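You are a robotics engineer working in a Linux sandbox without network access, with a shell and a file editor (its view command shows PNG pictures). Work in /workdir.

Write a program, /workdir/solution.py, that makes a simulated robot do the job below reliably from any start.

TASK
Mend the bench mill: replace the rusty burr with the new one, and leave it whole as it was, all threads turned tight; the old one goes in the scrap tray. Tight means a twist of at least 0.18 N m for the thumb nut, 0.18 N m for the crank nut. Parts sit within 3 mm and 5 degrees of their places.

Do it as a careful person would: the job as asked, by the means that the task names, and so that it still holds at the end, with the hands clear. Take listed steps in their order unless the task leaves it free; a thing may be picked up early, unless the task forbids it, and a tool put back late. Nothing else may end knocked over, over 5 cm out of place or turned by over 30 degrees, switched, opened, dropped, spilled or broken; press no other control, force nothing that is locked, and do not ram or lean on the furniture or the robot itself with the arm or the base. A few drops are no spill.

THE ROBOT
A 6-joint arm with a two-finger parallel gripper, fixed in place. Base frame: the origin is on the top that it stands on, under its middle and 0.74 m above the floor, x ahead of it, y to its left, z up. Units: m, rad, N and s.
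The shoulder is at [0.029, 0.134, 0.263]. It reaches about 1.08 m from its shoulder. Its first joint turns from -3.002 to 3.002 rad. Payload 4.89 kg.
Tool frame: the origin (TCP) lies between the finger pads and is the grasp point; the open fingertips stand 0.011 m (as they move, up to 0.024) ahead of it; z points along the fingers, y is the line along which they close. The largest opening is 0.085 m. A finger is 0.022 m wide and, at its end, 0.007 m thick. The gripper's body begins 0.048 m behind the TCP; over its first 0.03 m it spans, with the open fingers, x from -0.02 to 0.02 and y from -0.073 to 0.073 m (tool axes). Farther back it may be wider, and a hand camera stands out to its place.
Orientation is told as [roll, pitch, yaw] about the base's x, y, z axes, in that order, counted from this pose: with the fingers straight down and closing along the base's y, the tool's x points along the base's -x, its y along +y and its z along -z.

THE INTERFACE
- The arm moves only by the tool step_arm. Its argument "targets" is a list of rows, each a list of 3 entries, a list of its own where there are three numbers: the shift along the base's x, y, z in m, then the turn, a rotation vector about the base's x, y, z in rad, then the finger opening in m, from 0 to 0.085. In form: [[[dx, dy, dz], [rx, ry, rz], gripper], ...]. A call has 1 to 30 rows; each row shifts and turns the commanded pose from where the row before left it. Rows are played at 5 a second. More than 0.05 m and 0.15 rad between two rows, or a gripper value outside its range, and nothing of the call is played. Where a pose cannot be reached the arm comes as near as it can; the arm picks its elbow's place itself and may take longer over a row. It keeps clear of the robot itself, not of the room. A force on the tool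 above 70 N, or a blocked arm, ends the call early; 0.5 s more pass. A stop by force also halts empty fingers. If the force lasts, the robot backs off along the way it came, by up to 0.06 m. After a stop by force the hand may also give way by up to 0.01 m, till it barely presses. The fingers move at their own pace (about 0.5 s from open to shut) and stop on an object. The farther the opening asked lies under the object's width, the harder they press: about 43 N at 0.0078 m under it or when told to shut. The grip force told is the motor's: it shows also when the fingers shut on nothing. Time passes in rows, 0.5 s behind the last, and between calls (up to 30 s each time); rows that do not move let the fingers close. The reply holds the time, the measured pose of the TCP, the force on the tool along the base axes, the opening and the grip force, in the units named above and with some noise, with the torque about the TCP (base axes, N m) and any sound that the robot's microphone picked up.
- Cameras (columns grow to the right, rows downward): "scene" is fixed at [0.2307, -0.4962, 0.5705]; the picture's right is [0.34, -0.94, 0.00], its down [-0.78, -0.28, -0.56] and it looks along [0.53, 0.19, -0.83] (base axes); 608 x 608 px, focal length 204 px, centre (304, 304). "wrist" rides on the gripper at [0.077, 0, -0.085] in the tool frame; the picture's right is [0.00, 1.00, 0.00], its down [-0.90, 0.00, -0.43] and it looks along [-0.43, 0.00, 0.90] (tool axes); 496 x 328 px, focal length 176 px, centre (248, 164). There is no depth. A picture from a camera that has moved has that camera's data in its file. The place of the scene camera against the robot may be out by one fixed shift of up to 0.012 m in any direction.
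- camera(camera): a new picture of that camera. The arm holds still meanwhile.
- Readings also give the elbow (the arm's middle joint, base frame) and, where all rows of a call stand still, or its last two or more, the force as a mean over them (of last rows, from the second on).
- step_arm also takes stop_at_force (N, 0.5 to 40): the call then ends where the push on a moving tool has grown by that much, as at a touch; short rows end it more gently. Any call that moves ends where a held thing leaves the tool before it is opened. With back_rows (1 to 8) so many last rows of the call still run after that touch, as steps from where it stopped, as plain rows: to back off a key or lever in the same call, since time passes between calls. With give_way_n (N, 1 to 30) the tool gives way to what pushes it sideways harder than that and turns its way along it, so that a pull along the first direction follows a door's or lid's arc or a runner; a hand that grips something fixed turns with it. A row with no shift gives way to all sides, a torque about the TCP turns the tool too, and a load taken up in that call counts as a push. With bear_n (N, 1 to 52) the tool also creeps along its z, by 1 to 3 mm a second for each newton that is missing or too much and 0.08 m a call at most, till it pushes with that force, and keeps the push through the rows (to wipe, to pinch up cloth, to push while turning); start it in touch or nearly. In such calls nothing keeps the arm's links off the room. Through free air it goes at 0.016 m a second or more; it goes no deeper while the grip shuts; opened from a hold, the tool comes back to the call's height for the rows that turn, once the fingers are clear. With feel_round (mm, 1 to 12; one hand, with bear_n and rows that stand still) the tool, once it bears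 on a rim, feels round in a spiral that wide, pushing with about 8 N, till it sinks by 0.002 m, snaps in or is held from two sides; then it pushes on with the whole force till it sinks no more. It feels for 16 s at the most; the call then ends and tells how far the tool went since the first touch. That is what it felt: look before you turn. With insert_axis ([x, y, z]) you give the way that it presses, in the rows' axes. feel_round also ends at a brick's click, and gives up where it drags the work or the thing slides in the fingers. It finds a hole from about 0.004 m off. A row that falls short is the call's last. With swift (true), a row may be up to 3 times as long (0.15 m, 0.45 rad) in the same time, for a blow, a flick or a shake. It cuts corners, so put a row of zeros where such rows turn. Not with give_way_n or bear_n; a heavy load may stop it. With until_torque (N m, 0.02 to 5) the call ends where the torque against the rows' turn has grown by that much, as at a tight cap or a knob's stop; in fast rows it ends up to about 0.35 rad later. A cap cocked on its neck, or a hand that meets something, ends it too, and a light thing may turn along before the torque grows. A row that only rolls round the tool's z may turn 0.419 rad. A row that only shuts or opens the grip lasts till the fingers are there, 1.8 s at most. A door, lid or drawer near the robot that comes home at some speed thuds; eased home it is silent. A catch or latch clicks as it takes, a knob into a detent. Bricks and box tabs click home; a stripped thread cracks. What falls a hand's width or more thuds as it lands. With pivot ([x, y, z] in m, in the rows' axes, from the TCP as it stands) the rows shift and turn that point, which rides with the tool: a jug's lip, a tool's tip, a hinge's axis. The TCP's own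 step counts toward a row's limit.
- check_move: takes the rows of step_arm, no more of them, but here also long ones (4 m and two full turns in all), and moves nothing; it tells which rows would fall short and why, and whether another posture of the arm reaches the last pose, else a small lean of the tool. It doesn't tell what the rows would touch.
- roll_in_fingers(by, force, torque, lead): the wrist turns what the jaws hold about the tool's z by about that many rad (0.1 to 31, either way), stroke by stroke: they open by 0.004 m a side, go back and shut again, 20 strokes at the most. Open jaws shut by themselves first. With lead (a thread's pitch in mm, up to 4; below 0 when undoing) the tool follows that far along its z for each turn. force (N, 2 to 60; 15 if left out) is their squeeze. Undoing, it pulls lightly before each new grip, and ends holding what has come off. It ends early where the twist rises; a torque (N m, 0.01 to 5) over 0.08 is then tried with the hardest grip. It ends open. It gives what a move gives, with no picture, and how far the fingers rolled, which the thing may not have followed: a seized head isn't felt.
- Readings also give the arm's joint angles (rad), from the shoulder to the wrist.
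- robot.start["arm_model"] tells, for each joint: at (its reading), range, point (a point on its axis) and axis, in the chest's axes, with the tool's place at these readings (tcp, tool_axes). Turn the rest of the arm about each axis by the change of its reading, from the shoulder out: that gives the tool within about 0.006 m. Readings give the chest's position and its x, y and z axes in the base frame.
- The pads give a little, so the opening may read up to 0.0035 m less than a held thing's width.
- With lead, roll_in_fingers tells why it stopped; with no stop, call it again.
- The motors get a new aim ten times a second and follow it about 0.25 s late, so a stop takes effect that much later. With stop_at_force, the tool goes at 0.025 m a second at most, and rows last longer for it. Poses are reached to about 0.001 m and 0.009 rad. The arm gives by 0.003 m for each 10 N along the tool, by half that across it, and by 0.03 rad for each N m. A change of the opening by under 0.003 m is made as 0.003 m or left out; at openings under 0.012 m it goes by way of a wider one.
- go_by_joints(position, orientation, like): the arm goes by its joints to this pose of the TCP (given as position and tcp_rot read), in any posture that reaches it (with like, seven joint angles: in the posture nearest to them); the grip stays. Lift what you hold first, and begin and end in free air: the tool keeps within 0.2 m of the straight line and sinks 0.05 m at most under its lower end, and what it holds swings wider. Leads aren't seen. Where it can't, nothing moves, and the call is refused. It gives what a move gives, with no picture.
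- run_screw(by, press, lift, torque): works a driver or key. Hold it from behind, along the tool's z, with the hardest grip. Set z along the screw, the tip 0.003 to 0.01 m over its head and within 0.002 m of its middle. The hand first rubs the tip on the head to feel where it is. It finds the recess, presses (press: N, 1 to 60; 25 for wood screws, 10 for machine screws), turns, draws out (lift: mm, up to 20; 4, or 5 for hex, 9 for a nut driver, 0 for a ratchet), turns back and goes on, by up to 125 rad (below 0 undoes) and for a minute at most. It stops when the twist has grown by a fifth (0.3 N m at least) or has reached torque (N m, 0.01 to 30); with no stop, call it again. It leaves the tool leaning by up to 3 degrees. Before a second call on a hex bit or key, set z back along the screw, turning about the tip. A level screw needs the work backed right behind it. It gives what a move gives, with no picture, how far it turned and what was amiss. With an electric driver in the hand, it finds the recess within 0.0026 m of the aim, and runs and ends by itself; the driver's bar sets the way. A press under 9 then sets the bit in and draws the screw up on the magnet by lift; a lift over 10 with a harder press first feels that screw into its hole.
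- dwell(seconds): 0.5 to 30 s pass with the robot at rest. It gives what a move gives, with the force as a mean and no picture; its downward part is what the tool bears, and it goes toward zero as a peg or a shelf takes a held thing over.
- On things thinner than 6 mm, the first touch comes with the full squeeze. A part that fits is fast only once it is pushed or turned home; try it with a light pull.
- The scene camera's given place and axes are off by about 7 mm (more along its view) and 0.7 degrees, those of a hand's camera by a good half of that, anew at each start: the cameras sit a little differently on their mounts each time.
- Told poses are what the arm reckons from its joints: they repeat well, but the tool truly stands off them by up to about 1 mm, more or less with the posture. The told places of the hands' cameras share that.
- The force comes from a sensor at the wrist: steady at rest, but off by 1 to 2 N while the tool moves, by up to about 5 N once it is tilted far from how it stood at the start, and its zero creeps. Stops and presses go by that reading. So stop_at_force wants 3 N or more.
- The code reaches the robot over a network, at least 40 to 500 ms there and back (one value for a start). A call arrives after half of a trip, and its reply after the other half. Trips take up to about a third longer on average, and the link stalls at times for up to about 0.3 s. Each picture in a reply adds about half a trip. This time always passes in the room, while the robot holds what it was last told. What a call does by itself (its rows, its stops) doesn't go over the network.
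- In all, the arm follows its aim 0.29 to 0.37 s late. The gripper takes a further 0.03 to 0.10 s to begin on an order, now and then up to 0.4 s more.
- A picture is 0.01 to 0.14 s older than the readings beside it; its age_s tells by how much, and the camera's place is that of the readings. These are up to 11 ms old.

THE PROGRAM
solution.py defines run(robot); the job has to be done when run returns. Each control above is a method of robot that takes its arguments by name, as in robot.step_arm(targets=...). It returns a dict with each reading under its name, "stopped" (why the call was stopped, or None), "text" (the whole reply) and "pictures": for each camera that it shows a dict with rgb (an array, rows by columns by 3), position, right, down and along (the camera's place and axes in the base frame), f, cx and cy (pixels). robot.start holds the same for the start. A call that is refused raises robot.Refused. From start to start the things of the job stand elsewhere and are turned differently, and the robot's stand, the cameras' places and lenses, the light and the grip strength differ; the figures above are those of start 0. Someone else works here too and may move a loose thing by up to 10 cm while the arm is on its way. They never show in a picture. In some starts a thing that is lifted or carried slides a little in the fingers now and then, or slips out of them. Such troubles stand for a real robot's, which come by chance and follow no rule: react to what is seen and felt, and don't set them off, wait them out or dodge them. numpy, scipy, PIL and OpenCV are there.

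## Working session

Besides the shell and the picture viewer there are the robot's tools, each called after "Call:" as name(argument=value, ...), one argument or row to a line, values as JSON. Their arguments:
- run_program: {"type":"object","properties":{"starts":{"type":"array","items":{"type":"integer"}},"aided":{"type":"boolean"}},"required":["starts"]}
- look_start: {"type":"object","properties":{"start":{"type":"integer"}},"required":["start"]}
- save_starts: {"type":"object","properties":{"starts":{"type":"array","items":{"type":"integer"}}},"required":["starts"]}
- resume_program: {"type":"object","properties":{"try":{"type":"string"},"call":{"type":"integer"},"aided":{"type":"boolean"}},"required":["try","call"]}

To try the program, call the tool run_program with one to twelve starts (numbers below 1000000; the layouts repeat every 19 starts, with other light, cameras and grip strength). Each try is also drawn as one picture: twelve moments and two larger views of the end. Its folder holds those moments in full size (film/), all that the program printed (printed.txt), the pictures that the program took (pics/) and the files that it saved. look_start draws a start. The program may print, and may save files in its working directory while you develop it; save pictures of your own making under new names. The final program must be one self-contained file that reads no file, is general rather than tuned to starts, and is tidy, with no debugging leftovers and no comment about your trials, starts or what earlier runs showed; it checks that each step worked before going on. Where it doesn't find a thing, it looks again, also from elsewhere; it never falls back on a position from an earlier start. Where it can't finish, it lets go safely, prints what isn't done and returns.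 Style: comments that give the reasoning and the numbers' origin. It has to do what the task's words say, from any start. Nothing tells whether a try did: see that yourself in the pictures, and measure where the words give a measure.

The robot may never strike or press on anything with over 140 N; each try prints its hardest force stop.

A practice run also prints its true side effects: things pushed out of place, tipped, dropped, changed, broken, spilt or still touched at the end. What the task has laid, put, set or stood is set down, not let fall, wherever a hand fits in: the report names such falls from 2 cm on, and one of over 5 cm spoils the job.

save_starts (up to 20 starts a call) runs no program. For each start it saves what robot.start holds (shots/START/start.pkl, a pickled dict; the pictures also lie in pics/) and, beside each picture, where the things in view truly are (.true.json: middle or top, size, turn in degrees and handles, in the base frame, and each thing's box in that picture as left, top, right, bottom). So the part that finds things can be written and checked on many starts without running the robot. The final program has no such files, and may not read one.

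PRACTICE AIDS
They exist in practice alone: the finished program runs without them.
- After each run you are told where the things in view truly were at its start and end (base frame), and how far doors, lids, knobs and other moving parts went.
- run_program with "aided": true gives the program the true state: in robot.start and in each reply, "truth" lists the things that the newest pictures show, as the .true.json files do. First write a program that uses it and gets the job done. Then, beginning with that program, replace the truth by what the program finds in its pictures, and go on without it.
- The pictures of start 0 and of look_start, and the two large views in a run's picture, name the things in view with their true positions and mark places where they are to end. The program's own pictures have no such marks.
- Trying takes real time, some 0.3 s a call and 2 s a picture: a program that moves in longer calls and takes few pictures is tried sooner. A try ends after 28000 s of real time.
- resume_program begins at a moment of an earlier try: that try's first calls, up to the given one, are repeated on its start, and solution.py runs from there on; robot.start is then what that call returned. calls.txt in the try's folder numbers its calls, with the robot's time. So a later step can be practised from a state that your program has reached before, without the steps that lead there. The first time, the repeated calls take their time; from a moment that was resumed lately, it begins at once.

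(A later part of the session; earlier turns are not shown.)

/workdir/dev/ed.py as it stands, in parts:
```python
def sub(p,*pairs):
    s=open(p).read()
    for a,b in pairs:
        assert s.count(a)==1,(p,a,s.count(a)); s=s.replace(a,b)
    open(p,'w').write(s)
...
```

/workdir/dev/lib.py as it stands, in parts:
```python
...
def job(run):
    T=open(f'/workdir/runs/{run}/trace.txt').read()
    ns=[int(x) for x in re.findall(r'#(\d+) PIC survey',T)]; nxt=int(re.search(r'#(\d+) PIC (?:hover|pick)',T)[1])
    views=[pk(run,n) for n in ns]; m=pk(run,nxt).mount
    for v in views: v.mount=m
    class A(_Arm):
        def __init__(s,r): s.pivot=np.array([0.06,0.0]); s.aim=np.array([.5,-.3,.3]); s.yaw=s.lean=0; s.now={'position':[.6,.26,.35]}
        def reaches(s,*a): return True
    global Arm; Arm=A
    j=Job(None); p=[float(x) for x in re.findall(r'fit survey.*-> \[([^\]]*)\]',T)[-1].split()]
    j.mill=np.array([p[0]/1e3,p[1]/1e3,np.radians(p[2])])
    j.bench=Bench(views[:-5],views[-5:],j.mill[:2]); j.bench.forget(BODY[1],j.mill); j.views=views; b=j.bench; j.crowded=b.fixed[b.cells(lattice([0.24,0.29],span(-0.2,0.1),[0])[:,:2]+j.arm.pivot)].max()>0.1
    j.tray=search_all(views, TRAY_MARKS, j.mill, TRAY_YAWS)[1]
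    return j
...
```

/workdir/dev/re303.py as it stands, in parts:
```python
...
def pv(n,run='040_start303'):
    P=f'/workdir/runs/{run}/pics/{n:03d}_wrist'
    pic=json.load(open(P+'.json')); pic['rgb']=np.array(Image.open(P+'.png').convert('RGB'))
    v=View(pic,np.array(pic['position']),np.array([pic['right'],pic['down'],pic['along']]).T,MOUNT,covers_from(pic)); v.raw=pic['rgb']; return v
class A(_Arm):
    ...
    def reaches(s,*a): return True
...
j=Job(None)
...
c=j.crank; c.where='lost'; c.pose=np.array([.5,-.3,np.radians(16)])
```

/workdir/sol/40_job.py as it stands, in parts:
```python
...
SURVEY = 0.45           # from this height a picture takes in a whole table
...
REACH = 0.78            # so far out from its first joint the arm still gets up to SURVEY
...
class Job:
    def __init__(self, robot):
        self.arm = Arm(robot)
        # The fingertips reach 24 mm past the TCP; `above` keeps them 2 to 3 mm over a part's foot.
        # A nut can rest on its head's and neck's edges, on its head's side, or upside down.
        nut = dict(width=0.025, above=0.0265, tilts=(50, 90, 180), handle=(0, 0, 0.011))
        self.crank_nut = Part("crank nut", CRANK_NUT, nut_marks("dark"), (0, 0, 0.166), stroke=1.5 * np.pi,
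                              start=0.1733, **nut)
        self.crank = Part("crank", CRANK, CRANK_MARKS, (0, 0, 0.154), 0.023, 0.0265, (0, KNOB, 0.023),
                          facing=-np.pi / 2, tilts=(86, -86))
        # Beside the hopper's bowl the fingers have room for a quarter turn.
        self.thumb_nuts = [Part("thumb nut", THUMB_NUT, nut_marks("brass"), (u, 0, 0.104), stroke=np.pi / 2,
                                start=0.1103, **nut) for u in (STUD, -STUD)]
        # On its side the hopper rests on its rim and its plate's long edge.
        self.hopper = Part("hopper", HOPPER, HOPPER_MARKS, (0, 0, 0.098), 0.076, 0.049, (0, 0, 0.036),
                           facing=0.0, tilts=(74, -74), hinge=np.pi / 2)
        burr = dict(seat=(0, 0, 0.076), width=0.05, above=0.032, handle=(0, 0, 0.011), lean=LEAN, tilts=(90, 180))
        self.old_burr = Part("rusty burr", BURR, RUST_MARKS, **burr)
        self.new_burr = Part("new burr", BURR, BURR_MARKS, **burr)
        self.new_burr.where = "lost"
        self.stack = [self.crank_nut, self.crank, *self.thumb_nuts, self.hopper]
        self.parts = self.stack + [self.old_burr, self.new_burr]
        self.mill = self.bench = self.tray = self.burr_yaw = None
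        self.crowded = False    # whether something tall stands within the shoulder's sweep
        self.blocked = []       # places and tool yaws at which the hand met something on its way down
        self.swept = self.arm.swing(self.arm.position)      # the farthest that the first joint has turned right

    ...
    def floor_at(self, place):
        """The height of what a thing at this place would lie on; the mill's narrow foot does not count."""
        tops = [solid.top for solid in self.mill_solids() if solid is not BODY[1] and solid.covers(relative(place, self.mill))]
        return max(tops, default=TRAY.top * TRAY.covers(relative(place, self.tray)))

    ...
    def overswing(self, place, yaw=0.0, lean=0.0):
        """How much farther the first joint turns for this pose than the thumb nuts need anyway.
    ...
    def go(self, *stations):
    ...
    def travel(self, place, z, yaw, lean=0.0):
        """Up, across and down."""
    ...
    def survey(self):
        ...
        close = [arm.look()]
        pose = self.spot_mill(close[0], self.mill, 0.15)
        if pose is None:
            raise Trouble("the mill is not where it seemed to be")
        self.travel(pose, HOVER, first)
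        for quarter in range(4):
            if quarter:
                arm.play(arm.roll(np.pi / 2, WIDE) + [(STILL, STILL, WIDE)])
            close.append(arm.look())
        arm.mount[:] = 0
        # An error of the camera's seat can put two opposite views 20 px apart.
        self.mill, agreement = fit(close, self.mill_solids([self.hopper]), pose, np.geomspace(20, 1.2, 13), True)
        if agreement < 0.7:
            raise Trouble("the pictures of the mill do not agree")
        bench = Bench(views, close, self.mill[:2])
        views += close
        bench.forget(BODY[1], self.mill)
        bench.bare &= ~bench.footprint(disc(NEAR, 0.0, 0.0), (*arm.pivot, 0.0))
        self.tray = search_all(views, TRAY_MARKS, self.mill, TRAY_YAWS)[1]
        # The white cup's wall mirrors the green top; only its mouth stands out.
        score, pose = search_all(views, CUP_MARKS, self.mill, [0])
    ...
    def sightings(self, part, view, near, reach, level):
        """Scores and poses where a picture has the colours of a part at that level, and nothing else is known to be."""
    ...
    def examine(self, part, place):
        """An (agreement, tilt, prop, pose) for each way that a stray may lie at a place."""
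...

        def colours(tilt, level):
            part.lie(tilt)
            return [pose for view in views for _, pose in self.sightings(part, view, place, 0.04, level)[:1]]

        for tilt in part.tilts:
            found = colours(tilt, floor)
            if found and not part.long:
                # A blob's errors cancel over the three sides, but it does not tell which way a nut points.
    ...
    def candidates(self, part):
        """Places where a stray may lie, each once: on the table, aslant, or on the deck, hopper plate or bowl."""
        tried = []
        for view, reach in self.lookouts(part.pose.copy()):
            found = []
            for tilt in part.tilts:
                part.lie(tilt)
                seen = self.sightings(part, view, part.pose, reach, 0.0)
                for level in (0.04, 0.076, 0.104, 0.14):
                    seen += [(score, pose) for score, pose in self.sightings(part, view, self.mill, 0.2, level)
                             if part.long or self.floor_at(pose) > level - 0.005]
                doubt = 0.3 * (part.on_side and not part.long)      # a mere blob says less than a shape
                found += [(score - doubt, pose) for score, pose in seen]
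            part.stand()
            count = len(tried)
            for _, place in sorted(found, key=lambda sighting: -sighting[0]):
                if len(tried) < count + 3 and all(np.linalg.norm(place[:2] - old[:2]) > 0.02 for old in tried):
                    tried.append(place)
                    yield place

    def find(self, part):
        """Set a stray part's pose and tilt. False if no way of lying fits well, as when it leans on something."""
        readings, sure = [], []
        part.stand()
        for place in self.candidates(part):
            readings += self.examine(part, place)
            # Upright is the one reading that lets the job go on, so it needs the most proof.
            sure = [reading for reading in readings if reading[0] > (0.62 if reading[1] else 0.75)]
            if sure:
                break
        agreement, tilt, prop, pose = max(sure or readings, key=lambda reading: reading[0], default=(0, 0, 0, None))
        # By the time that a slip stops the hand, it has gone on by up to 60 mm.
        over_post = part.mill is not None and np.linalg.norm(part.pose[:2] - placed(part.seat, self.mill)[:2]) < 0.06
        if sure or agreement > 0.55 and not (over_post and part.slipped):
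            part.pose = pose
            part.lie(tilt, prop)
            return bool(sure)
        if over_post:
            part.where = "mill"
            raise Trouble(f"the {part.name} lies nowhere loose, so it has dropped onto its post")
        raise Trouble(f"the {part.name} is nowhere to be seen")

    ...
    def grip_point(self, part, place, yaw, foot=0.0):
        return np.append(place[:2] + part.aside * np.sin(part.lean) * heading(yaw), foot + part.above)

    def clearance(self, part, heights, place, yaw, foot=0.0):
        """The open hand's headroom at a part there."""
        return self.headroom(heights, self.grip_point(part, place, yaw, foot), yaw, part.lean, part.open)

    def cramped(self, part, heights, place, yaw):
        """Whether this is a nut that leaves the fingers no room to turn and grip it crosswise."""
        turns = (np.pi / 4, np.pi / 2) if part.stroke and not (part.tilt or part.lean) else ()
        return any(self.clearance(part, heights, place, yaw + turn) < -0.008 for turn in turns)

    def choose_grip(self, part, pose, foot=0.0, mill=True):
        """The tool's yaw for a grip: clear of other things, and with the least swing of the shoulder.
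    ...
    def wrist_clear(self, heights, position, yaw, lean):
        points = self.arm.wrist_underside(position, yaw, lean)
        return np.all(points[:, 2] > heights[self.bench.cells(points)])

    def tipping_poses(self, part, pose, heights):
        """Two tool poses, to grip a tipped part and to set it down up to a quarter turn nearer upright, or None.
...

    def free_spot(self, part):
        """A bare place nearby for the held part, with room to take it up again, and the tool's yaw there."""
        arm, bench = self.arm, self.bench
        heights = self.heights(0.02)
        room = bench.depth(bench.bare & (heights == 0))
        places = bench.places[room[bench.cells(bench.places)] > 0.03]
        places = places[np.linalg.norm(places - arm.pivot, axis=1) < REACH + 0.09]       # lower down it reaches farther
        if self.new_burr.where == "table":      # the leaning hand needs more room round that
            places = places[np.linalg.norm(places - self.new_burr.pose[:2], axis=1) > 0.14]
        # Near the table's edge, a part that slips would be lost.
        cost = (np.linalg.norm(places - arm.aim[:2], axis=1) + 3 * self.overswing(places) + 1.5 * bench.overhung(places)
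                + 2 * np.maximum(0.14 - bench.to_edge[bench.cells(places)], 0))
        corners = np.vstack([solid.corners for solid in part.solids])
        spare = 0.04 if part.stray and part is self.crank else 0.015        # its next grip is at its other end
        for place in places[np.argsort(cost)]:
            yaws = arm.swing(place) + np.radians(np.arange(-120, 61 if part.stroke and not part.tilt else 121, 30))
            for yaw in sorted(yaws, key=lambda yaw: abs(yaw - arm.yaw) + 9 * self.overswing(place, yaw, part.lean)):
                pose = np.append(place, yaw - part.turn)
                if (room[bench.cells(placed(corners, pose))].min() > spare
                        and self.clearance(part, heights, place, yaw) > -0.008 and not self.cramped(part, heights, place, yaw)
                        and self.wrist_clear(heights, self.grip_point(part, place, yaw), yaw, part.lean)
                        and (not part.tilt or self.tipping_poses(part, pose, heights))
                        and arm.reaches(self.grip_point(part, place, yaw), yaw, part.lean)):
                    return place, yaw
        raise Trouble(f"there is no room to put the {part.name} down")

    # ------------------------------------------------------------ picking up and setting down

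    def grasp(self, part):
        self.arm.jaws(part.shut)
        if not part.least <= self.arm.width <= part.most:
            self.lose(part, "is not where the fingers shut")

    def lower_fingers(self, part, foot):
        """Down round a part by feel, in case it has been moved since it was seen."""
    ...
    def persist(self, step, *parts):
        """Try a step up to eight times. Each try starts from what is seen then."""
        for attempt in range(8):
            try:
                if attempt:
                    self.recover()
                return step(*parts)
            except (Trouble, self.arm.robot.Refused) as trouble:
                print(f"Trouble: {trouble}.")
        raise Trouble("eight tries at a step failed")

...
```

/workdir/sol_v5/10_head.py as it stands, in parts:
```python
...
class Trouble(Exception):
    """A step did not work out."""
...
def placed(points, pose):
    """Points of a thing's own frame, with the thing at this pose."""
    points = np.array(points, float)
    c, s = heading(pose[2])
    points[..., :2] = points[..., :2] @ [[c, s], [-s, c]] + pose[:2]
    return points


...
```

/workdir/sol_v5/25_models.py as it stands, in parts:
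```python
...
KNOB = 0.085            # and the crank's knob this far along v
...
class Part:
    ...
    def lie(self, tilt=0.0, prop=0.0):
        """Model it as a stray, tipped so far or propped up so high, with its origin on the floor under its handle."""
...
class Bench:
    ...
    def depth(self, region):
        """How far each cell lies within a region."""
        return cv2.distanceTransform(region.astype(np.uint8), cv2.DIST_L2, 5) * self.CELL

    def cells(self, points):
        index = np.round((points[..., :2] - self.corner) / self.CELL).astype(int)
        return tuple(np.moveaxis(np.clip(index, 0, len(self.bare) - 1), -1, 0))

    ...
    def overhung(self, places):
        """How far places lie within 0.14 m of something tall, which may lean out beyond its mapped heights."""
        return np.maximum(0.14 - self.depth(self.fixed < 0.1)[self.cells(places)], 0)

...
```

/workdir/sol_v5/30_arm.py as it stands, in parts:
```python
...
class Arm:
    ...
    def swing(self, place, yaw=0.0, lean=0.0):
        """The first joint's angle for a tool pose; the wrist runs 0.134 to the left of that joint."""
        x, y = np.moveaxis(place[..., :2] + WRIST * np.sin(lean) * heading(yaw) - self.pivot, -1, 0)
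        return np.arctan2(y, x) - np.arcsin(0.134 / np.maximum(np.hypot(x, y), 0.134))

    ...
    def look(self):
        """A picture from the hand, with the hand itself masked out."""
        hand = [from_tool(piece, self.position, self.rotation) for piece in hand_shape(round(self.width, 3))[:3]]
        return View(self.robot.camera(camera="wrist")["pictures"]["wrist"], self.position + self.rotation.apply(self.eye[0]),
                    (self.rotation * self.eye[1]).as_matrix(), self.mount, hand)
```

View /tmp/m.png

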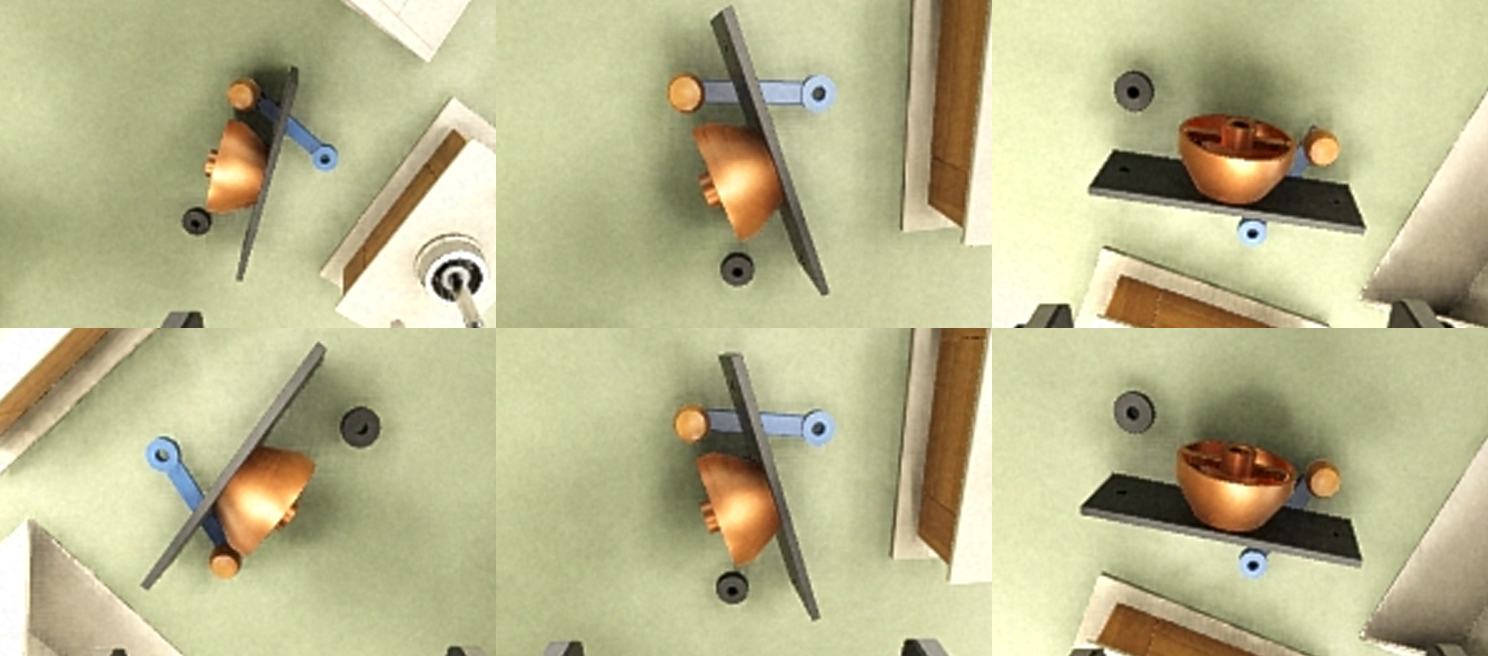

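```bash
cd /workdir && cat dev/ed.py && python3 - <<'E'
exec(open('/workdir/dev/ed.py').read())
sub('sol/40_job.py',
("""        self.blocked = []       # places""","""        self.attempt = 0        # how often the present step has failed
        self.blocked = []       # places"""),
("""            close.append(arm.look())
        arm.mount[:] = 0
""","""            close.append(arm.look())
        self.travel(pose, SURVEY, arm.yaw)      # this shows what the fingers hid in the first high view
        close.append(arm.look())
        arm.mount[:] = 0
"""),
("""        def colours(tilt, level):
            part.lie(tilt)
            return [pose for view in views for _, pose in self.sightings(part, view, place, 0.04, level)[:1]]

        for tilt in part.tilts:
            found = colours(tilt, floor)
""","""        def colours(tilt, level, reach=0.04, count=1):
            part.lie(tilt)
            return [pose for view in views for _, pose in self.sightings(part, view, place, reach, level)[:count]]

        for tilt in part.tilts:
            # The mill's brown drawer can pass for the crank's knob, so the crank's other end is tried too.
            found = colours(tilt, floor, 0.04 + KNOB, 2) if part is self.crank else colours(tilt, floor)
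"""),
("""                    seen += [(score, pose) for score, pose in self.sightings(part, view, self.mill, 0.2, level)
                             if part.long or self.floor_at(pose) > level - 0.005]
""","""                    # One picture does not tell the height; of like sightings the lower is the likelier.
                    seen += [(score - 0.2 * level, pose) for score, pose in self.sightings(part, view, self.mill, 0.2, level)
                             if part.long or self.floor_at(pose) > level - 0.005]
"""),
("""        for place in self.candidates(part):
            readings += self.examine(part, place)
""","""        for count, place in enumerate(self.candidates(part), 1):
            readings += self.examine(part, place)
"""),
("""            if sure:
                break
""","""            if sure and count >= self.attempt:      # the more tries have failed, the more places are compared
                break
"""),
("""        for attempt in range(8):
            try:
                if attempt:
""","""        for self.attempt in range(8):
            try:
                if self.attempt:
"""),
)
s=open('sol/40_job.py').read()
a=s.index("    def free_spot(self, part):"); b=s.index("    # ------------------------------------------------------------ picking up and setting down")
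s=s[:a]+'''    def bare_places(self, part, room):
        """The places within reach that have room round them, the best first."""
        arm, bench = self.arm, self.bench
        places = bench.places[room[bench.cells(bench.places)] > 0]
        places = places[np.linalg.norm(places - arm.pivot, axis=1) < REACH + 0.09]       # lower down it reaches farther
        # Near the table's edge, a part that slips would be lost.
        cost = (np.linalg.norm(places - arm.aim[:2], axis=1) + 3 * self.overswing(places) + 1.5 * bench.overhung(places)
                + 2 * np.maximum(0.14 - bench.to_edge[bench.cells(places)], 0))
        for other in self.parts:        # a leaning hand needs room at the new burr, and may need it at a lost part
            if other is not part and (other.where == "lost" or other is self.new_burr and other.where == "table"):
                cost += 5 * (np.linalg.norm(places - other.pose[:2], axis=1) < 0.14)
        return places[np.argsort(cost)]

    def free_spot(self, part):
        """A bare place nearby for the held part, with room to take it up again, and the tool's yaw there.

        Where room is short the margins shrink, and in the end any place will do where the hand can let go.
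        """
        arm, bench = self.arm, self.bench
        corners = np.vstack([solid.corners for solid in part.solids])
        ample = 0.04 if part.stray and part is self.crank else 0.015        # its next grip is at its other end
        for margin, spare in ((0.02, ample), (0.01, 0.01), (0.005, 0.0)):
            heights = self.heights(margin)
            room = bench.depth(bench.bare & (heights == 0))
            for place in self.bare_places(part, room - 1.5 * margin):
                yaws = arm.swing(place) + np.radians(np.arange(-120, 61 if part.stroke and not part.tilt else 121, 30))
                for yaw in sorted(yaws, key=lambda yaw: abs(yaw - arm.yaw) + 9 * self.overswing(place, yaw, part.lean)):
                    pose, point = np.append(place, yaw - part.turn), self.grip_point(part, place, yaw)
                    if (room[bench.cells(placed(corners, pose))].min() > spare
                            and self.clearance(part, heights, place, yaw) > -0.008
                            and self.wrist_clear(heights, point, yaw, part.lean)
                            and not (spare and self.cramped(part, heights, place, yaw))
                            and not (spare and part.tilt and not self.tipping_poses(part, pose, heights))
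                            and arm.reaches(point, yaw, part.lean)):
                        return place, yaw
        raise Trouble(f"there is no room to put the {part.name} down")

'''+s[b:]
open('sol/40_job.py','w').write(s)
E
sed -i 's/views\[:-5\],views\[-5:\]/views[:-6],views[-6:]/' dev/lib.py
cat > /tmp/t.py <<'E'
exec(open('/workdir/dev/re303.py').read())
import time
np.set_printoptions(precision=3,suppress=True)
c.pose=np.array([.52,-.37,.28]); j.lookouts=lambda p:[(pv(87),.16)]
print(list(j.candidates(c)))
for ns in ((91,93,96),(106,108,111),(121,123,126)):
    vs=[pv(n) for n in ns]; j.circle_over=lambda p,z: vs; t=time.time()
    print(sorted(j.examine(c,np.array([.516,-.346,0])),key=lambda r:-r[0])[:2],time.time()-t)
c.pose=np.array([0.503,-0.256,0.266]); c.lie(c.tilts[1])
yaw=j.choose_grip(c,c.pose,0.0); c.where='hand'; c.turn=yaw-c.pose[2]; j.arm.aim=np.array([.5,-.25,.05]); j.arm.yaw=yaw
t=time.time(); print(j.free_spot(c),time.time()-t)
for p in j.thumb_nuts+[j.hopper]: p.where='table'
j.thumb_nuts[0].pose=np.array([.732,-.492,0]); j.thumb_nuts[1].pose=np.array([.477,-.27,0]); j.hopper.pose=np.array([.431,-.191,.25])
t=time.time(); pl,y=j.free_spot(c); print(pl,y,time.time()-t, j.tipping_poses(c,np.append(pl,y-c.turn),j.heights(.01)) is not None)
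E
python3 /tmp/t.py
```

```text
def sub(p,*pairs):
    s=open(p).read()
    for a,b in pairs:
        assert s.count(a)==1,(p,a,s.count(a)); s=s.replace(a,b)
    open(p,'w').write(s)
def between(p,a,b,new):
    s=open(p).read(); i=s.index(a); j=s.index(b,i) if b else len(s); open(p,'w').write(s[:i]+new+s[j:])
[array([ 0.5  , -0.258,  0.28 ]), array([ 0.516, -0.346,  3.334]), array([ 0.538, -0.346, -2.862])]
[(0.7679558011049724, np.float64(1.5009831567151235), 0.0, array([ 0.503, -0.256,  0.27 ])), (0.6906077348066298, np.float64(-1.5009831567151235), 0.0, array([ 0.53 , -0.351, -2.856]))] 1.8676564693450928
[(0.8076923076923077, np.float64(1.5009831567151235), 0.0, array([ 0.503, -0.257,  0.273])), (0.6555555555555556, np.float64(-1.5009831567151235), 0.0, array([ 0.53 , -0.353, -2.869]))] 2.3292903900146484
[(0.8, np.float64(1.5009831567151235), 0.0, array([ 0.505, -0.263,  0.27 ])), (0.6978021978021978, np.float64(-1.5009831567151235), 0.0, array([ 0.529, -0.347, -2.861]))] 2.196570873260498
(array([ 0.452, -0.21 ]), np.float64(-1.8452913633310648)) 0.028488636016845703
[ 0.492 -0.07 ] -2.566587190595763 0.3215765953063965 True
```

```bash
cd /workdir && python3 - <<'E'
exec(open('/workdir/dev/ed.py').read())
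sub('sol/40_job.py',("""        for self.attempt in range(8):
            try:
                if self.attempt:
""","""        for attempt in range(8):
            self.attempt = attempt
            try:
                if attempt:
"""))
E
dev/build.sh; du -sh runs; df -h /workdir | tail -1
```

```text
1576 solution.py
5.2G	runs
/dev/vda        252G  6.6G   75G   9% /
```

Call:
run_program(
  starts=[20,105,106,200,203,207,301,303],
  aided=true,
)

```text
start 20: the program ran to its end; ended at 1197 s after 524 calls; force stops 0; side effects: none; picture: runs/042_start20/film.png
truly, at the start (base frame, m): bench mill middle [0.501, -0.326, 0.089], turned -10.0 degrees; grinding cone middle [0.501, -0.326, 0.086], turned -10.0 degrees; burr middle [0.271, -0.344, 0.011], turned 89.0 degrees; copper hopper middle [0.501, -0.326, 0.123], turned -10.0 degrees; mill crank middle [0.508, -0.284, 0.173], turned 80.0 degrees; thumb nut middle [0.43, -0.314, 0.112], turned -10.0 degrees; thumb nut middle [0.572, -0.338, 0.112], turned -10.0 degrees; crank nut middle [0.501, -0.326, 0.174], turned -10.0 degrees; rusty burr middle [0.501, -0.326, 0.087], turned -10.0 degrees; burr scrap top [0.702, -0.33, 0.004], turned 0.0 degrees; leaflet middle [0.64, -0.006, 0.133], turned -2.0 degrees
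truly, at the end (base frame, m): bench mill middle [0.5, -0.325, 0.089], turned -10.0 degrees; burr middle [0.5, -0.325, 0.087], turned 87.0 degrees; copper hopper middle [0.5, -0.325, 0.123], turned -10.0 degrees; mill crank middle [0.508, -0.284, 0.172], turned 80.0 degrees; thumb nut middle [0.429, -0.312, 0.112], turned -95.0 degrees; thumb nut middle [0.571, -0.337, 0.112], turned -22.0 degrees; crank nut middle [0.5, -0.325, 0.174], turned -155.0 degrees; rusty burr middle [0.699, -0.327, 0.015], turned -10.0 degrees; burr scrap top [0.702, -0.33, 0.004], turned 0.0 degrees; leaflet middle [0.64, -0.006, 0.133], turned -2.0 degrees
Trouble: the hopper slipped out of the fingers.
The mill has its new burr and is whole again; the rusty burr is in the tray.
sim end 1196.9

start 105: the program ran to its end; ended at 2695 s after 1136 calls; force stops 0; side effects: none; picture: runs/042_start105/film.png
truly, at the start (base frame, m): bench mill middle [0.427, -0.364, 0.089], turned -25.0 degrees; grinding cone middle [0.427, -0.364, 0.086], turned -25.0 degrees; burr middle [0.212, -0.544, 0.011], turned -171.0 degrees; copper hopper middle [0.427, -0.364, 0.123], turned -25.0 degrees; mill crank middle [0.445, -0.325, 0.172], turned 65.0 degrees; thumb nut middle [0.362, -0.334, 0.112], turned -25.0 degrees; thumb nut middle [0.493, -0.394, 0.112], turned -25.0 degrees; crank nut middle [0.427, -0.364, 0.174], turned -25.0 degrees; rusty burr middle [0.427, -0.364, 0.087], turned -25.0 degrees; burr scrap top [0.652, -0.38, 0.004], turned 0.0 degrees
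truly, at the end (base frame, m): bench mill middle [0.426, -0.36, 0.089], turned -26.0 degrees; grinding cone middle [0.426, -0.36, 0.086], turned -26.0 degrees; burr middle [0.425, -0.36, 0.087], turned 116.0 degrees; copper hopper middle [0.426, -0.36, 0.123], turned -26.0 degrees; mill crank middle [0.443, -0.322, 0.172], turned 65.0 degrees; thumb nut middle [0.361, -0.328, 0.112], turned 131.0 degrees; thumb nut middle [0.491, -0.391, 0.112], turned -151.0 degrees; crank nut middle [0.426, -0.36, 0.174], turned -148.0 degrees; rusty burr middle [0.651, -0.376, 0.015], turned 8.0 degrees; burr scrap top [0.652, -0.38, 0.004], turned 0.0 degrees; leaflet middle [0.499, -0.085, 0.133], turned 8.0 degrees
Trouble: the thumb nut slipped out of the fingers.
Trouble: the thumb nut slipped out of the fingers.
Trouble: the thumb nut is not where the fingers shut.
Trouble: the thumb nut is nowhere to be seen.
Trouble: the thumb nut is nowhere to be seen.
Trouble: the thumb nut is nowhere to be seen.
Trouble: the thumb nut is nowhere to be seen.
Trouble: the thumb nut is nowhere to be seen.
Trouble: the thumb nut is nowhere to be seen.
Trouble: the thumb nut is nowhere to be seen.
Trouble: the thumb nut is nowhere to be seen.
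Trouble: the thumb nut is nowhere to be seen.
Trouble: the thumb nut is nowhere to be seen.
Trouble: the thumb nut is nowhere to be seen.
Trouble: the thumb nut is nowhere to be seen.
Trouble: the thumb nut is nowhere to be seen.
Trouble: the thumb nut is nowhere to be seen.
Trouble: the thumb nut does not come undone.
The mill has its new burr and is whole again; the rusty burr is in the tray.
sim end 2694.7

start 106: the program ran to its end; ended at 1440 s after 571 calls; force stops 0; side effects: none; picture: runs/042_start106/film.png
truly, at the start (base frame, m): bench mill middle [0.468, -0.348, 0.089], turned 13.0 degrees; grinding cone middle [0.468, -0.348, 0.086], turned 13.0 degrees; burr middle [0.268, -0.341, 0.011], turned 102.0 degrees; copper hopper middle [0.468, -0.348, 0.123], turned 13.0 degrees; mill crank middle [0.459, -0.307, 0.173], turned 103.0 degrees; thumb nut middle [0.398, -0.365, 0.112], turned 13.0 degrees; thumb nut middle [0.538, -0.331, 0.112], turned 13.0 degrees; crank nut middle [0.468, -0.348, 0.174], turned 13.0 degrees; rusty burr middle [0.468, -0.348, 0.087], turned 13.0 degrees; burr scrap top [0.702, -0.38, 0.004], turned 0.0 degrees; white grounds cup middle [0.587, -0.595, 0.019], turned -14.0 degrees
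truly, at the end (base frame, m): bench mill middle [0.468, -0.346, 0.089], turned 13.0 degrees; burr middle [0.468, -0.346, 0.087], turned -13.0 degrees; copper hopper middle [0.468, -0.346, 0.123], turned 14.0 degrees; mill crank middle [0.457, -0.306, 0.172], turned 105.0 degrees; thumb nut middle [0.398, -0.363, 0.112], turned -32.0 degrees; thumb nut middle [0.538, -0.329, 0.112], turned 101.0 degrees; crank nut middle [0.468, -0.346, 0.174], turned -136.0 degrees; rusty burr middle [0.703, -0.379, 0.015], turned -3.0 degrees; burr scrap top [0.702, -0.38, 0.004], turned 0.0 degrees; leaflet middle [0.645, -0.07, 0.133], turned -1.0 degrees
Trouble: the hopper slipped out of the fingers.
Trouble: the new burr slipped out of the fingers.
The mill has its new burr and is whole again; the rusty burr is in the tray.
sim end 1440.1

start 200: the program ran to its end; ended at 1762 s after 739 calls; force stops 0; side effects: none; picture: runs/042_start200/film.png
truly, at the start (base frame, m): bench mill middle [0.427, -0.364, 0.089], turned -25.0 degrees; grinding cone middle [0.427, -0.364, 0.086], turned -25.0 degrees; burr middle [0.212, -0.544, 0.011], turned -171.0 degrees; copper hopper middle [0.427, -0.364, 0.123], turned -25.0 degrees; mill crank middle [0.445, -0.325, 0.172], turned 65.0 degrees; thumb nut middle [0.362, -0.334, 0.112], turned -25.0 degrees; thumb nut middle [0.493, -0.394, 0.112], turned -25.0 degrees; crank nut middle [0.427, -0.364, 0.174], turned -25.0 degrees; rusty burr middle [0.427, -0.364, 0.087], turned -25.0 degrees; burr scrap top [0.652, -0.38, 0.004], turned 0.0 degrees; leaflet middle [0.499, -0.085, 0.133], turned 8.0 degrees
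truly, at the end (base frame, m): bench mill middle [0.427, -0.362, 0.089], turned -26.0 degrees; burr middle [0.427, -0.362, 0.087], turned 93.0 degrees; copper hopper middle [0.426, -0.362, 0.123], turned -26.0 degrees; mill crank middle [0.446, -0.325, 0.172], turned 63.0 degrees; thumb nut middle [0.362, -0.331, 0.112], turned -108.0 degrees; thumb nut middle [0.492, -0.393, 0.112], turned -18.0 degrees; crank nut middle [0.427, -0.362, 0.174], turned -105.0 degrees; rusty burr middle [0.645, -0.393, 0.015], turned 12.0 degrees; burr scrap top [0.642, -0.409, 0.004], turned -9.0 degrees; leaflet middle [0.499, -0.085, 0.133], turned 8.0 degrees
Trouble: the hopper slipped out of the fingers.
Trouble: the thumb nut slipped out of the fingers.
The mill has its new burr and is whole again; the rusty burr is in the tray.
sim end 1761.5

start 203: the program ran to its end; ended at 1830 s after 754 calls; force stops 1, the hardest at 70 N; side effects: none; picture: runs/042_start203/film.png
truly, at the start (base frame, m): bench mill middle [0.423, -0.287, 0.089], turned -2.0 degrees; grinding cone middle [0.423, -0.287, 0.086], turned -2.0 degrees; burr middle [0.307, -0.491, 0.011], turned -45.0 degrees; copper hopper middle [0.423, -0.287, 0.123], turned -2.0 degrees; mill crank middle [0.424, -0.245, 0.173], turned 88.0 degrees; thumb nut middle [0.351, -0.285, 0.112], turned -2.0 degrees; thumb nut middle [0.495, -0.289, 0.112], turned -2.0 degrees; crank nut middle [0.423, -0.287, 0.174], turned -2.0 degrees; rusty burr middle [0.423, -0.287, 0.087], turned -2.0 degrees; burr scrap top [0.652, -0.33, 0.004], turned 0.0 degrees
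truly, at the end (base frame, m): bench mill middle [0.422, -0.284, 0.089], turned -3.0 degrees; grinding cone middle [0.422, -0.284, 0.086], turned -3.0 degrees; burr middle [0.422, -0.284, 0.087], turned -43.0 degrees; copper hopper middle [0.422, -0.284, 0.123], turned -3.0 degrees; mill crank middle [0.421, -0.242, 0.172], turned 90.0 degrees; thumb nut middle [0.35, -0.279, 0.112], turned -105.0 degrees; thumb nut middle [0.494, -0.288, 0.112], turned -56.0 degrees; crank nut middle [0.422, -0.284, 0.174], turned 142.0 degrees; rusty burr middle [0.649, -0.327, 0.015], turned 2.0 degrees; burr scrap top [0.652, -0.33, 0.004], turned 0.0 degrees; leaflet middle [0.635, -0.029, 0.133], turned 11.0 degrees
Trouble: the thumb nut slipped out of the fingers.
Trouble: the thumb nut slipped out of the fingers.
Trouble: the thumb nut lies nowhere loose, so it has dropped onto its post.
Trouble: the hopper slipped out of the fingers.
Trouble: the crank nut does not go home.
The mill has its new burr and is whole again; the rusty burr is in the tray.
sim end 1830.3

start 207: the program ran to its end; ended at 1303 s after 535 calls; force stops 0; side effects: none; picture: runs/042_start207/film.png
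truly, at the start (base frame, m): bench mill middle [0.41, -0.4, 0.089], turned -33.0 degrees; grinding cone middle [0.41, -0.4, 0.086], turned -33.0 degrees; burr middle [0.205, -0.38, 0.011], turned 43.0 degrees; copper hopper middle [0.41, -0.4, 0.123], turned -33.0 degrees; mill crank middle [0.433, -0.365, 0.173], turned 57.0 degrees; thumb nut middle [0.35, -0.361, 0.112], turned -33.0 degrees; thumb nut middle [0.471, -0.439, 0.112], turned -33.0 degrees; crank nut middle [0.41, -0.4, 0.174], turned -33.0 degrees; rusty burr middle [0.41, -0.4, 0.087], turned -33.0 degrees; burr scrap top [0.652, -0.38, 0.004], turned 0.0 degrees; leaflet middle [0.52, -0.094, 0.133], turned 20.0 degrees; white grounds cup middle [0.537, -0.595, 0.019], turned -14.0 degrees; scrap tray middle [0.652, -0.38, 0.013], turned 0.0 degrees
truly, at the end (base frame, m): bench mill middle [0.41, -0.399, 0.089], turned -33.0 degrees; grinding cone middle [0.41, -0.399, 0.086], turned -33.0 degrees; burr middle [0.41, -0.4, 0.087], turned -32.0 degrees; copper hopper middle [0.41, -0.399, 0.123], turned -33.0 degrees; mill crank middle [0.432, -0.364, 0.172], turned 57.0 degrees; thumb nut middle [0.35, -0.36, 0.112], turned -89.0 degrees; thumb nut middle [0.47, -0.439, 0.112], turned -28.0 degrees; crank nut middle [0.41, -0.399, 0.174], turned -71.0 degrees; rusty burr middle [0.65, -0.376, 0.015], turned -3.0 degrees; burr scrap top [0.652, -0.38, 0.004], turned 0.0 degrees; leaflet middle [0.52, -0.094, 0.133], turned 20.0 degrees
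Trouble: the thumb nut slipped out of the fingers.
The mill has its new burr and is whole again; the rusty burr is in the tray.
sim end 1303.4

start 301: the program ran to its end; ended at 1408 s after 591 calls; force stops 0; side effects: none; picture: runs/042_start301/film.png
truly, at the start (base frame, m): bench mill middle [0.462, -0.275, 0.089], turned -13.0 degrees; grinding cone middle [0.462, -0.275, 0.086], turned -13.0 degrees; burr middle [0.26, -0.313, 0.011], turned -108.0 degrees; copper hopper middle [0.462, -0.275, 0.123], turned -13.0 degrees; mill crank middle [0.472, -0.233, 0.173], turned 77.0 degrees; thumb nut middle [0.392, -0.258, 0.112], turned -13.0 degrees; thumb nut middle [0.532, -0.292, 0.112], turned -13.0 degrees; crank nut middle [0.462, -0.275, 0.174], turned -13.0 degrees; rusty burr middle [0.462, -0.275, 0.087], turned -13.0 degrees; burr scrap top [0.752, -0.33, 0.004], turned 0.0 degrees; leaflet middle [0.756, 0.023, 0.133], turned 1.0 degrees
truly, at the end (base frame, m): bench mill middle [0.459, -0.272, 0.089], turned -15.0 degrees; burr middle [0.459, -0.273, 0.087], turned -110.0 degrees; copper hopper middle [0.459, -0.272, 0.123], turned -15.0 degrees; mill crank middle [0.47, -0.231, 0.172], turned 74.0 degrees; thumb nut middle [0.389, -0.253, 0.112], turned -28.0 degrees; thumb nut middle [0.528, -0.29, 0.112], turned -31.0 degrees; crank nut middle [0.459, -0.272, 0.174], turned -160.0 degrees; rusty burr middle [0.753, -0.324, 0.015], turned -20.0 degrees; burr scrap top [0.752, -0.33, 0.004], turned 0.0 degrees; leaflet middle [0.756, 0.023, 0.133], turned 1.0 degrees
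Trouble: the hopper does not go home.
The mill has its new burr and is whole again; the rusty burr is in the tray.
sim end 1408.0

start 303: the program ran to its end; ended at 1697 s after 668 calls; force stops 0; side effects: none; picture: runs/042_start303/film.png
truly, at the start (base frame, m): bench mill middle [0.532, -0.411, 0.089], turned 16.0 degrees; grinding cone middle [0.532, -0.411, 0.086], turned 16.0 degrees; burr middle [0.261, -0.354, 0.011], turned 57.0 degrees; copper hopper middle [0.532, -0.411, 0.123], turned 16.0 degrees; mill crank middle [0.52, -0.37, 0.173], turned 106.0 degrees; thumb nut middle [0.463, -0.431, 0.112], turned 16.0 degrees; thumb nut middle [0.601, -0.392, 0.112], turned 16.0 degrees; crank nut middle [0.532, -0.411, 0.174], turned 16.0 degrees; rusty burr middle [0.532, -0.411, 0.087], turned 16.0 degrees; burr scrap top [0.752, -0.38, 0.004], turned 0.0 degrees; leaflet middle [0.784, -0.129, 0.133], turned 18.0 degrees
truly, at the end (base frame, m): bench mill middle [0.531, -0.409, 0.089], turned 16.0 degrees; grinding cone middle [0.531, -0.41, 0.086], turned 16.0 degrees; burr middle [0.531, -0.41, 0.087], turned -37.0 degrees; copper hopper middle [0.531, -0.409, 0.123], turned 16.0 degrees; mill crank middle [0.519, -0.369, 0.172], turned 105.0 degrees; thumb nut middle [0.462, -0.429, 0.112], turned -160.0 degrees; thumb nut middle [0.6, -0.39, 0.112], turned -69.0 degrees; crank nut middle [0.531, -0.409, 0.174], turned -173.0 degrees; rusty burr middle [0.753, -0.377, 0.015], turned 9.0 degrees; burr scrap top [0.752, -0.38, 0.004], turned 0.0 degrees; leaflet middle [0.784, -0.129, 0.133], turned 18.0 degrees
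Trouble: the thumb nut slipped out of the fingers.
The mill has its new burr and is whole again; the rusty burr is in the tray.
sim end 1697.3
```

```bash
cd /workdir && cat > dev/ev.sh <<'E'
#!/bin/bash
# events without fits and plain travel: run from to width
sed -n "$2,$3p" /workdir/runs/$1/trace.txt | grep -v "^   fit\|^   search\|PIC circle_over<examine$\|PIC look_at<lookouts$" | sed -e 's/  */ /g' -e 's/, /,/g' -e 's/\[ /[/g' -e 's/ \]/]/g' -e 's/ j1 [-0-9.]*//' -e 's/stopped in row \([0-9]*\): /STOP\1 /' -e 's/; the.*//' -e 's/stop_at_force//' -e 's/the force on the tool changed.*//' | cut -c1-${4:-150}
E
chmod +x dev/ev.sh; grep -n "TROUBLE\|^==" runs/042_start105/trace.txt | sed -n '6,14p;22,36p' | cut -c1-90; n=$(grep -n "TROUBLE" runs/042_start105/trace.txt | sed -n 2p | cut -d: -f1); m=$(grep -n "TROUBLE" runs/042_start105/trace.txt | sed -n 4p | cut -d: -f1); dev/ev.sh 042_start105 $((n-25)) $m | grep -v "go<travel" | head -30
```

```text
897:== take_off thumb nut
967:== take_off hopper
989:== take_off crank nut
990:== take_off crank
991:== take_off thumb nut
992:== take_off thumb nut
993:== take_off hopper
994:== scrap rusty burr
1022:== put_on new burr
1903:!! TROUBLE the arm did not get to where it was sent
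1906:!! TROUBLE the arm did not get to where it was sent
1908:!! TROUBLE the arm did not get to where it was sent
1909:!! TROUBLE the thumb nut is nowhere to be seen
1912:!! TROUBLE the arm did not get to where it was sent
1915:!! TROUBLE the arm did not get to where it was sent
1917:!! TROUBLE the arm did not get to where it was sent
1920:!! TROUBLE the arm did not get to where it was sent
1922:!! TROUBLE the arm did not get to where it was sent
1923:!! TROUBLE the thumb nut is nowhere to be seen
1926:!! TROUBLE the arm did not get to where it was sent
1929:!! TROUBLE the arm did not get to where it was sent
1931:!! TROUBLE the arm did not get to where it was sent
1934:!! TROUBLE the arm did not get to where it was sent
1936:!! TROUBLE the arm did not get to where it was sent
#394 1036.5 tighten<screw_down [362.3 -332.8 130.1] [0.0,-0.002,-0.197] F [0.2,0.1,1.2] Mz 0.27 w 0.024 
#395 1037.6 tighten<screw_down [362.5 -332.8 130.1] [0.0,-0.002,-0.236] F [-0.1,0.1,1.0] Mz 0.64 w 0.0244 
#396 1038.7 tighten<screw_down [362.5 -332.8 130.] [0.0,-0.004,-0.243] F [-0.7,-0.3,1.2] Mz 0.3 w 0.0244 
#397 1040.1 release<screw_on [362.5 -332.9 130.] [0.0,-0.003,-0.253] F [-0.6,0.2,0.9] Mz 0.01 w 0.0404 
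#398 1041.6 go<go_height [362. -332.6 250.1] [0.0,-0.003,-0.253] F [-0.1,-0.2,0.9] Mz -0.01 w 0.0404 
== screw_on thumb nut
#400 PIC hover<screw_on ('grinding cone',[0.427,-0.363,0.086],-25.0,0) ('burr',[0.428,-0.363,0.087],98.0,0) ('copper hopper',[0.428,-0.363,0.123],-25.
#403 PIC pick<screw_on
#405 1058.7 feel_to<feel_to [567.3 -505.9 26.7] [-0.004,0.003,-2.521] F [-0.3,0.3,1.3] Mz 0.0 w 0.0404  
#406 1060.0 grasp<take [567.3 -505.8 26.7] [-0.004,0.003,-2.521] F [-0.2,0.1,1.6] Mz 0.0 w 0.026 
#407 1062.1 pick<screw_on [567.3 -505.8 26.6] [-0.003,0.005,-0.951] F [0.1,0.0,1.4] Mz 0.01 w 0.0404 
#408 1063.4 grasp<pick [567.2 -505.8 26.7] [-0.003,0.005,-0.951] F [-0.4,0.4,1.6] Mz 0.0 w 0.0256 
!! TROUBLE the thumb nut slipped out of the fingers
#410 1066.3 recover<persist [567.2 -505.3 177.9] [-0.003,0.005,-0.951] F [-0.1,0.4,1.2] Mz 0.0 w 0.0284 
#411 1069.2 feel_to<feel_to [567.1 -505.2 207.8] [-0.003,0.005,-0.951] F [-0.4,0.0,0.8] Mz -0.02 w 0.0284  
#412 1070.4 go<go_height [567.2 -504.9 250.2] [-0.003,0.004,-0.951] F [-0.2,-0.1,0.7] Mz -0.02 w 0.0284 
#414 PIC look_at<lookouts ('thumb nut',[0.599,-0.468,0.008],48.0,180)
#432 1126.5 feel_to<feel_to [599.1 -469.1 29.1] [0.002,-0.002,1.362] F [-0.1,-0.7,1.1] Mz 0.02 w 0.04  
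#433 1127.9 grasp<take [599.1 -469.1 29.1] [0.002,-0.002,1.362] F [-0.4,-0.1,1.7] Mz 0.03 w 0.0248 
#434 1130.2 feel_to<feel_to [598.8 -468.9 49.] [0.002,-0.002,1.362] F [0.1,0.2,0.4] Mz 0.01 w 0.0248  
#468 1147.5 feel_to<feel_to [827. -404.5 29.2] [0.002,0.0,1.454] F [0.2,-0.5,2.3] Mz 0.01 w 0.0248  STOP18 
#469 1148.8 set_down<park [827. -404.5 29.1] [0.002,0.0,1.454] F [0.1,-0.3,1.9] Mz 0.02 w 0.0404 
#470 1150.2 go<go_height [826.8 -404.4 78.8] [0.0,0.0,1.454] F [-0.3,-0.1,0.8] Mz 0.0 w 0.0408 
#473 PIC look_at<lookouts ('thumb nut',[0.827,-0.404,0.008],55.0,180)
#486 1189.0 feel_to<feel_to [835.4 -395.5 51.5] [-0.028,0.862,1.024] F [-2.7,-1.5,-0.5] Mz 0.18 w 0.0404  STOP14 the arm was blocked (upper arm on som
#487 1190.3 grasp<tip_over [835.8 -395.8 52.6] [-0.03,0.862,1.023] F [-2.5,-1.9,-0.6] Mz 0.14 w 0.0068 
!! TROUBLE the thumb nut is not where the fingers shut
#488 1191.7 recover<persist [836. -395.9 53.2] [-0.033,0.862,1.021] F [-2.4,-2.1,-0.9] Mz 0.12 w 0.0208 
#489 1194.8 feel_to<feel_to [835.2 -395.7 81.2] [-0.002,0.862,1.026] F [-3.1,-2.2,-0.8] Mz 0.17 w 0.0208  
#490 1196.5 go<go_height [834.9 -395.5 250.] [-0.002,0.862,1.026] F [-2.9,-1.8,-0.4] Mz 0.19 w 0.0208 
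```

```bash
cd /workdir && n=$(grep -n "passed its limit\|above 70\|70 N" runs/042_start203/trace.txt | head -1 | cut -d: -f1); echo $n; dev/ev.sh 042_start203 $((n-12)) $((n+8)) 200; echo; n=$(grep -n "does not go home" runs/042_start301/trace.txt | head -1 | cut -d: -f1); dev/ev.sh 042_start301 $((n-40)) $((n+2)) 125 | grep -v go_height
```

```text
1891
#343 894.0 feel_axis<take_off [349.3 -284.8 130.5] [-0.005,-0.004,0.757] F [0.1,-0.6,-0.3] Mz -0.03 w 0.04 
#344 895.7 feel_axis<take_off [349.2 -284.9 130.4] [-0.002,-0.002,-0.81] F [0.2,-0.6,-0.7] Mz -0.02 w 0.04 
#345 896.8 grasp<feel_axis [350.1 -283.9 130.3] [0.002,-0.002,-0.81] F [2.4,1.6,0.4] Mz -0.03 w 0.0252 
#346 898.6 feel_axis<take_off [350.1 -283.9 130.3] [0.0,-0.002,-0.81] F [-0.3,-1.0,-0.1] Mz -0.03 w 0.04 
#347 901.9 unscrew<take_off [350.4 -283.7 130.3] [-0.002,-0.004,0.743] F [-0.7,-0.4,-0.2] Mz -0.49 w 0.0248 
#348 902.9 on_thread<unscrew [350.3 -283.8 133.2] [-0.002,-0.003,0.759] F [0.2,-1.1,-1.1] Mz -0.05 w 0.024 
#349 904.2 feel_to<feel_to [350.6 -284.1 139.4] [-0.002,-0.003,0.759] F [0.0,-0.3,-1.1] Mz -0.04 w 0.024  
#350 905.3 feel_to<feel_to [350.7 -283.9 144.4] [-0.002,-0.003,0.759] F [0.4,-1.1,-1.2] Mz -0.04 w 0.024  
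#351 906.2 go<go_height [350.6 -284.1 154.8] [-0.003,-0.003,0.759] F [-0.2,-0.6,-1.0] Mz -0.05 w 0.024 
#353 909.6 go<travel [342.7 -147.4 181.5] [-0.002,-0.002,-0.389] F [0.1,-0.6,-0.9] Mz -0.03 w 0.024 
#354 916.3 feel_to<feel_to [342.8 -147.5 92.4] [-0.004,-0.002,-0.387] F [0.4,-0.5,-0.9] Mz -0.04 w 0.024  
#355 918.4 feel_to<feel_to [343. -147.2 71.3] [-0.004,-0.002,-0.387] F [0.3,0.3,-0.6] Mz -0.02 w 0.024  
#356 922.7 feel_to<feel_to [343.3 -148. 24.4] [-0.002,-0.002,-0.387] F [0.7,-0.8,-0.1] Mz -0.03 w 0.024  STOP18 the force on the tool passed its limit at 70 N (the readings are from a 
#357 923.8 set_down<park [343.3 -147.8 24.] [-0.002,0.0,-0.387] F [-0.5,-0.3,-0.1] Mz -0.03 w 0.04 
#358 924.9 go<go_height [343.6 -148.1 75.6] [-0.002,-0.002,-0.387] F [-0.3,-0.6,-0.3] Mz -0.05 w 0.04 
== take_off hopper
#359 928.1 go<travel [421.8 -287.1 249.6] [-0.002,0.002,-0.038] F [-0.6,-0.3,-0.4] Mz -0.03 w 0.0852 
#360 PIC hover<take_off ('bench mill',[0.422,-0.286,0.089],-2.0,0) ('grinding cone',[0.422,-0.286,0.086],-2.0,0) ('copper hopper',[0.422,-0.286,0.123],-2.0,0) ('thumb nut',[0.343,-0.148,0.008],-45.0,0
#361 929.2 go<reach_in [421.8 -287.1 249.7] [-0.002,0.002,-0.038] F [-0.7,-0.2,-0.5] Mz -0.02 w 0.0852 
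#362 935.9 feel_to<feel_to [422.1 -287.4 161.3] [-0.002,0.002,-0.038] F [-0.1,-0.1,0.0] Mz -0.02 w 0.0852  

#266 695.6 go<travel [441.4 -92.9 109.1] [0.002,-0.002,-0.595] F [-0.1,-0.1,-0.1] Mz 0.02 w 0.0853 
#267 697.1 feel_to<feel_to [441.2 -92.8 98.9] [0.002,-0.002,-0.595] F [-0.2,-0.4,1.1] Mz 0.01 w 0.0853  
#268 701.3 feel_to<feel_to [441. -92.8 48.6] [0.002,-0.002,-0.595] F [-0.1,-0.7,0.1] Mz 0.01 w 0.0853  
#269 702.4 grasp<take [440.9 -92.7 48.7] [0.002,-0.002,-0.588] F [-0.4,0.0,0.7] Mz 0.06 w 0.0762 
#270 706.0 go<travel [460.8 -274.1 244.] [0.002,-0.002,-0.241] F [0.2,0.5,-4.0] Mz -0.01 w 0.0762 
#271 PIC see_between_fingers<put_on ('copper hopper',[0.46,-0.274,0.215],-13.0,1)
#272 708.2 go<travel [461.5 -273.7 243.5] [0.002,-0.002,-0.25] F [-0.2,0.2,-3.6] Mz 0.02 w 0.0762 
#273 715.0 feel_to<feel_to [462.2 -273.8 154.2] [0.002,-0.002,-0.25] F [0.3,-0.4,-3.4] Mz 0.02 w 0.0762  
#274 716.2 feel_to<feel_to [462.1 -273.6 151.9] [0.002,-0.003,-0.25] F [0.4,-0.9,-2.1] Mz 0.02 w 0.0762  STOP3 
#275 720.9 insert<put_on [461.6 -274.9 151.7] [0.003,-0.002,-0.25] F [0.9,0.3,-2.9] Mz 0.02 w 0.0762 bear_n feel_round STOP3 
#277 722.8 go<insert [462.8 -274.2 157.2] [0.002,0.0,-0.25] F [-3.0,-1.8,-3.5] Mz 0.01 w 0.0762 
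#278 724.0 feel_to<feel_to [462.5 -273.9 154.9] [0.002,-0.002,-0.25] F [-0.5,-0.6,-4.2] Mz 0.0 w 0.0762  STOP3 
#279 729.3 insert<put_on [461.1 -274.1 151.8] [0.003,-0.007,-0.25] F [1.8,-0.8,-2.1] Mz 0.01 w 0.0762 bear_n feel_round STOP3
#281 731.2 go<insert [461.1 -273.7 156.7] [-0.004,-0.002,-0.25] F [2.0,-2.4,-2.6] Mz 0.03 w 0.0762 
#282 732.4 feel_to<feel_to [461.1 -273.8 154.] [-0.004,-0.003,-0.25] F [-0.3,-0.9,-4.2] Mz 0.04 w 0.0762  STOP3 
#283 736.8 insert<put_on [462.5 -273.8 151.7] [0.0,0.007,-0.251] F [0.0,-1.3,-2.4] Mz 0.02 w 0.0762 bear_n feel_round STOP3 i
#285 738.6 go<insert [461.8 -273.3 156.5] [-0.002,-0.007,-0.251] F [-0.8,-2.7,-2.8] Mz 0.02 w 0.0762 
#286 739.9 feel_to<feel_to [461.9 -273.3 153.5] [0.0,-0.005,-0.251] F [0.6,-1.2,-3.7] Mz 0.0 w 0.0762  STOP3 
#287 746.0 insert<put_on [461.8 -274.6 151.6] [0.0,-0.004,-0.251] F [0.5,-0.2,-2.5] Mz 0.02 w 0.0762 bear_n feel_round STOP3 
#289 747.9 go<insert [461.5 -274.8 156.3] [0.0,-0.005,-0.251] F [-0.1,-0.9,-4.4] Mz 0.0 w 0.0762 
#290 749.4 feel_to<feel_to [461.5 -274.6 151.5] [0.0,-0.005,-0.251] F [0.0,-1.6,-2.4] Mz 0.04 w 0.0762  STOP4 
#291 753.3 insert<put_on [462.6 -273.6 151.4] [0.0,0.007,-0.251] F [-0.8,-0.9,-2.9] Mz 0.03 w 0.0762 bear_n feel_round STOP3 
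!! TROUBLE the hopper does not go home
#292 756.1 feel_to<feel_to [462.3 -273.9 181.] [0.0,0.004,-0.251] F [-0.1,-0.6,-4.6] Mz -0.03 w 0.0762  
```

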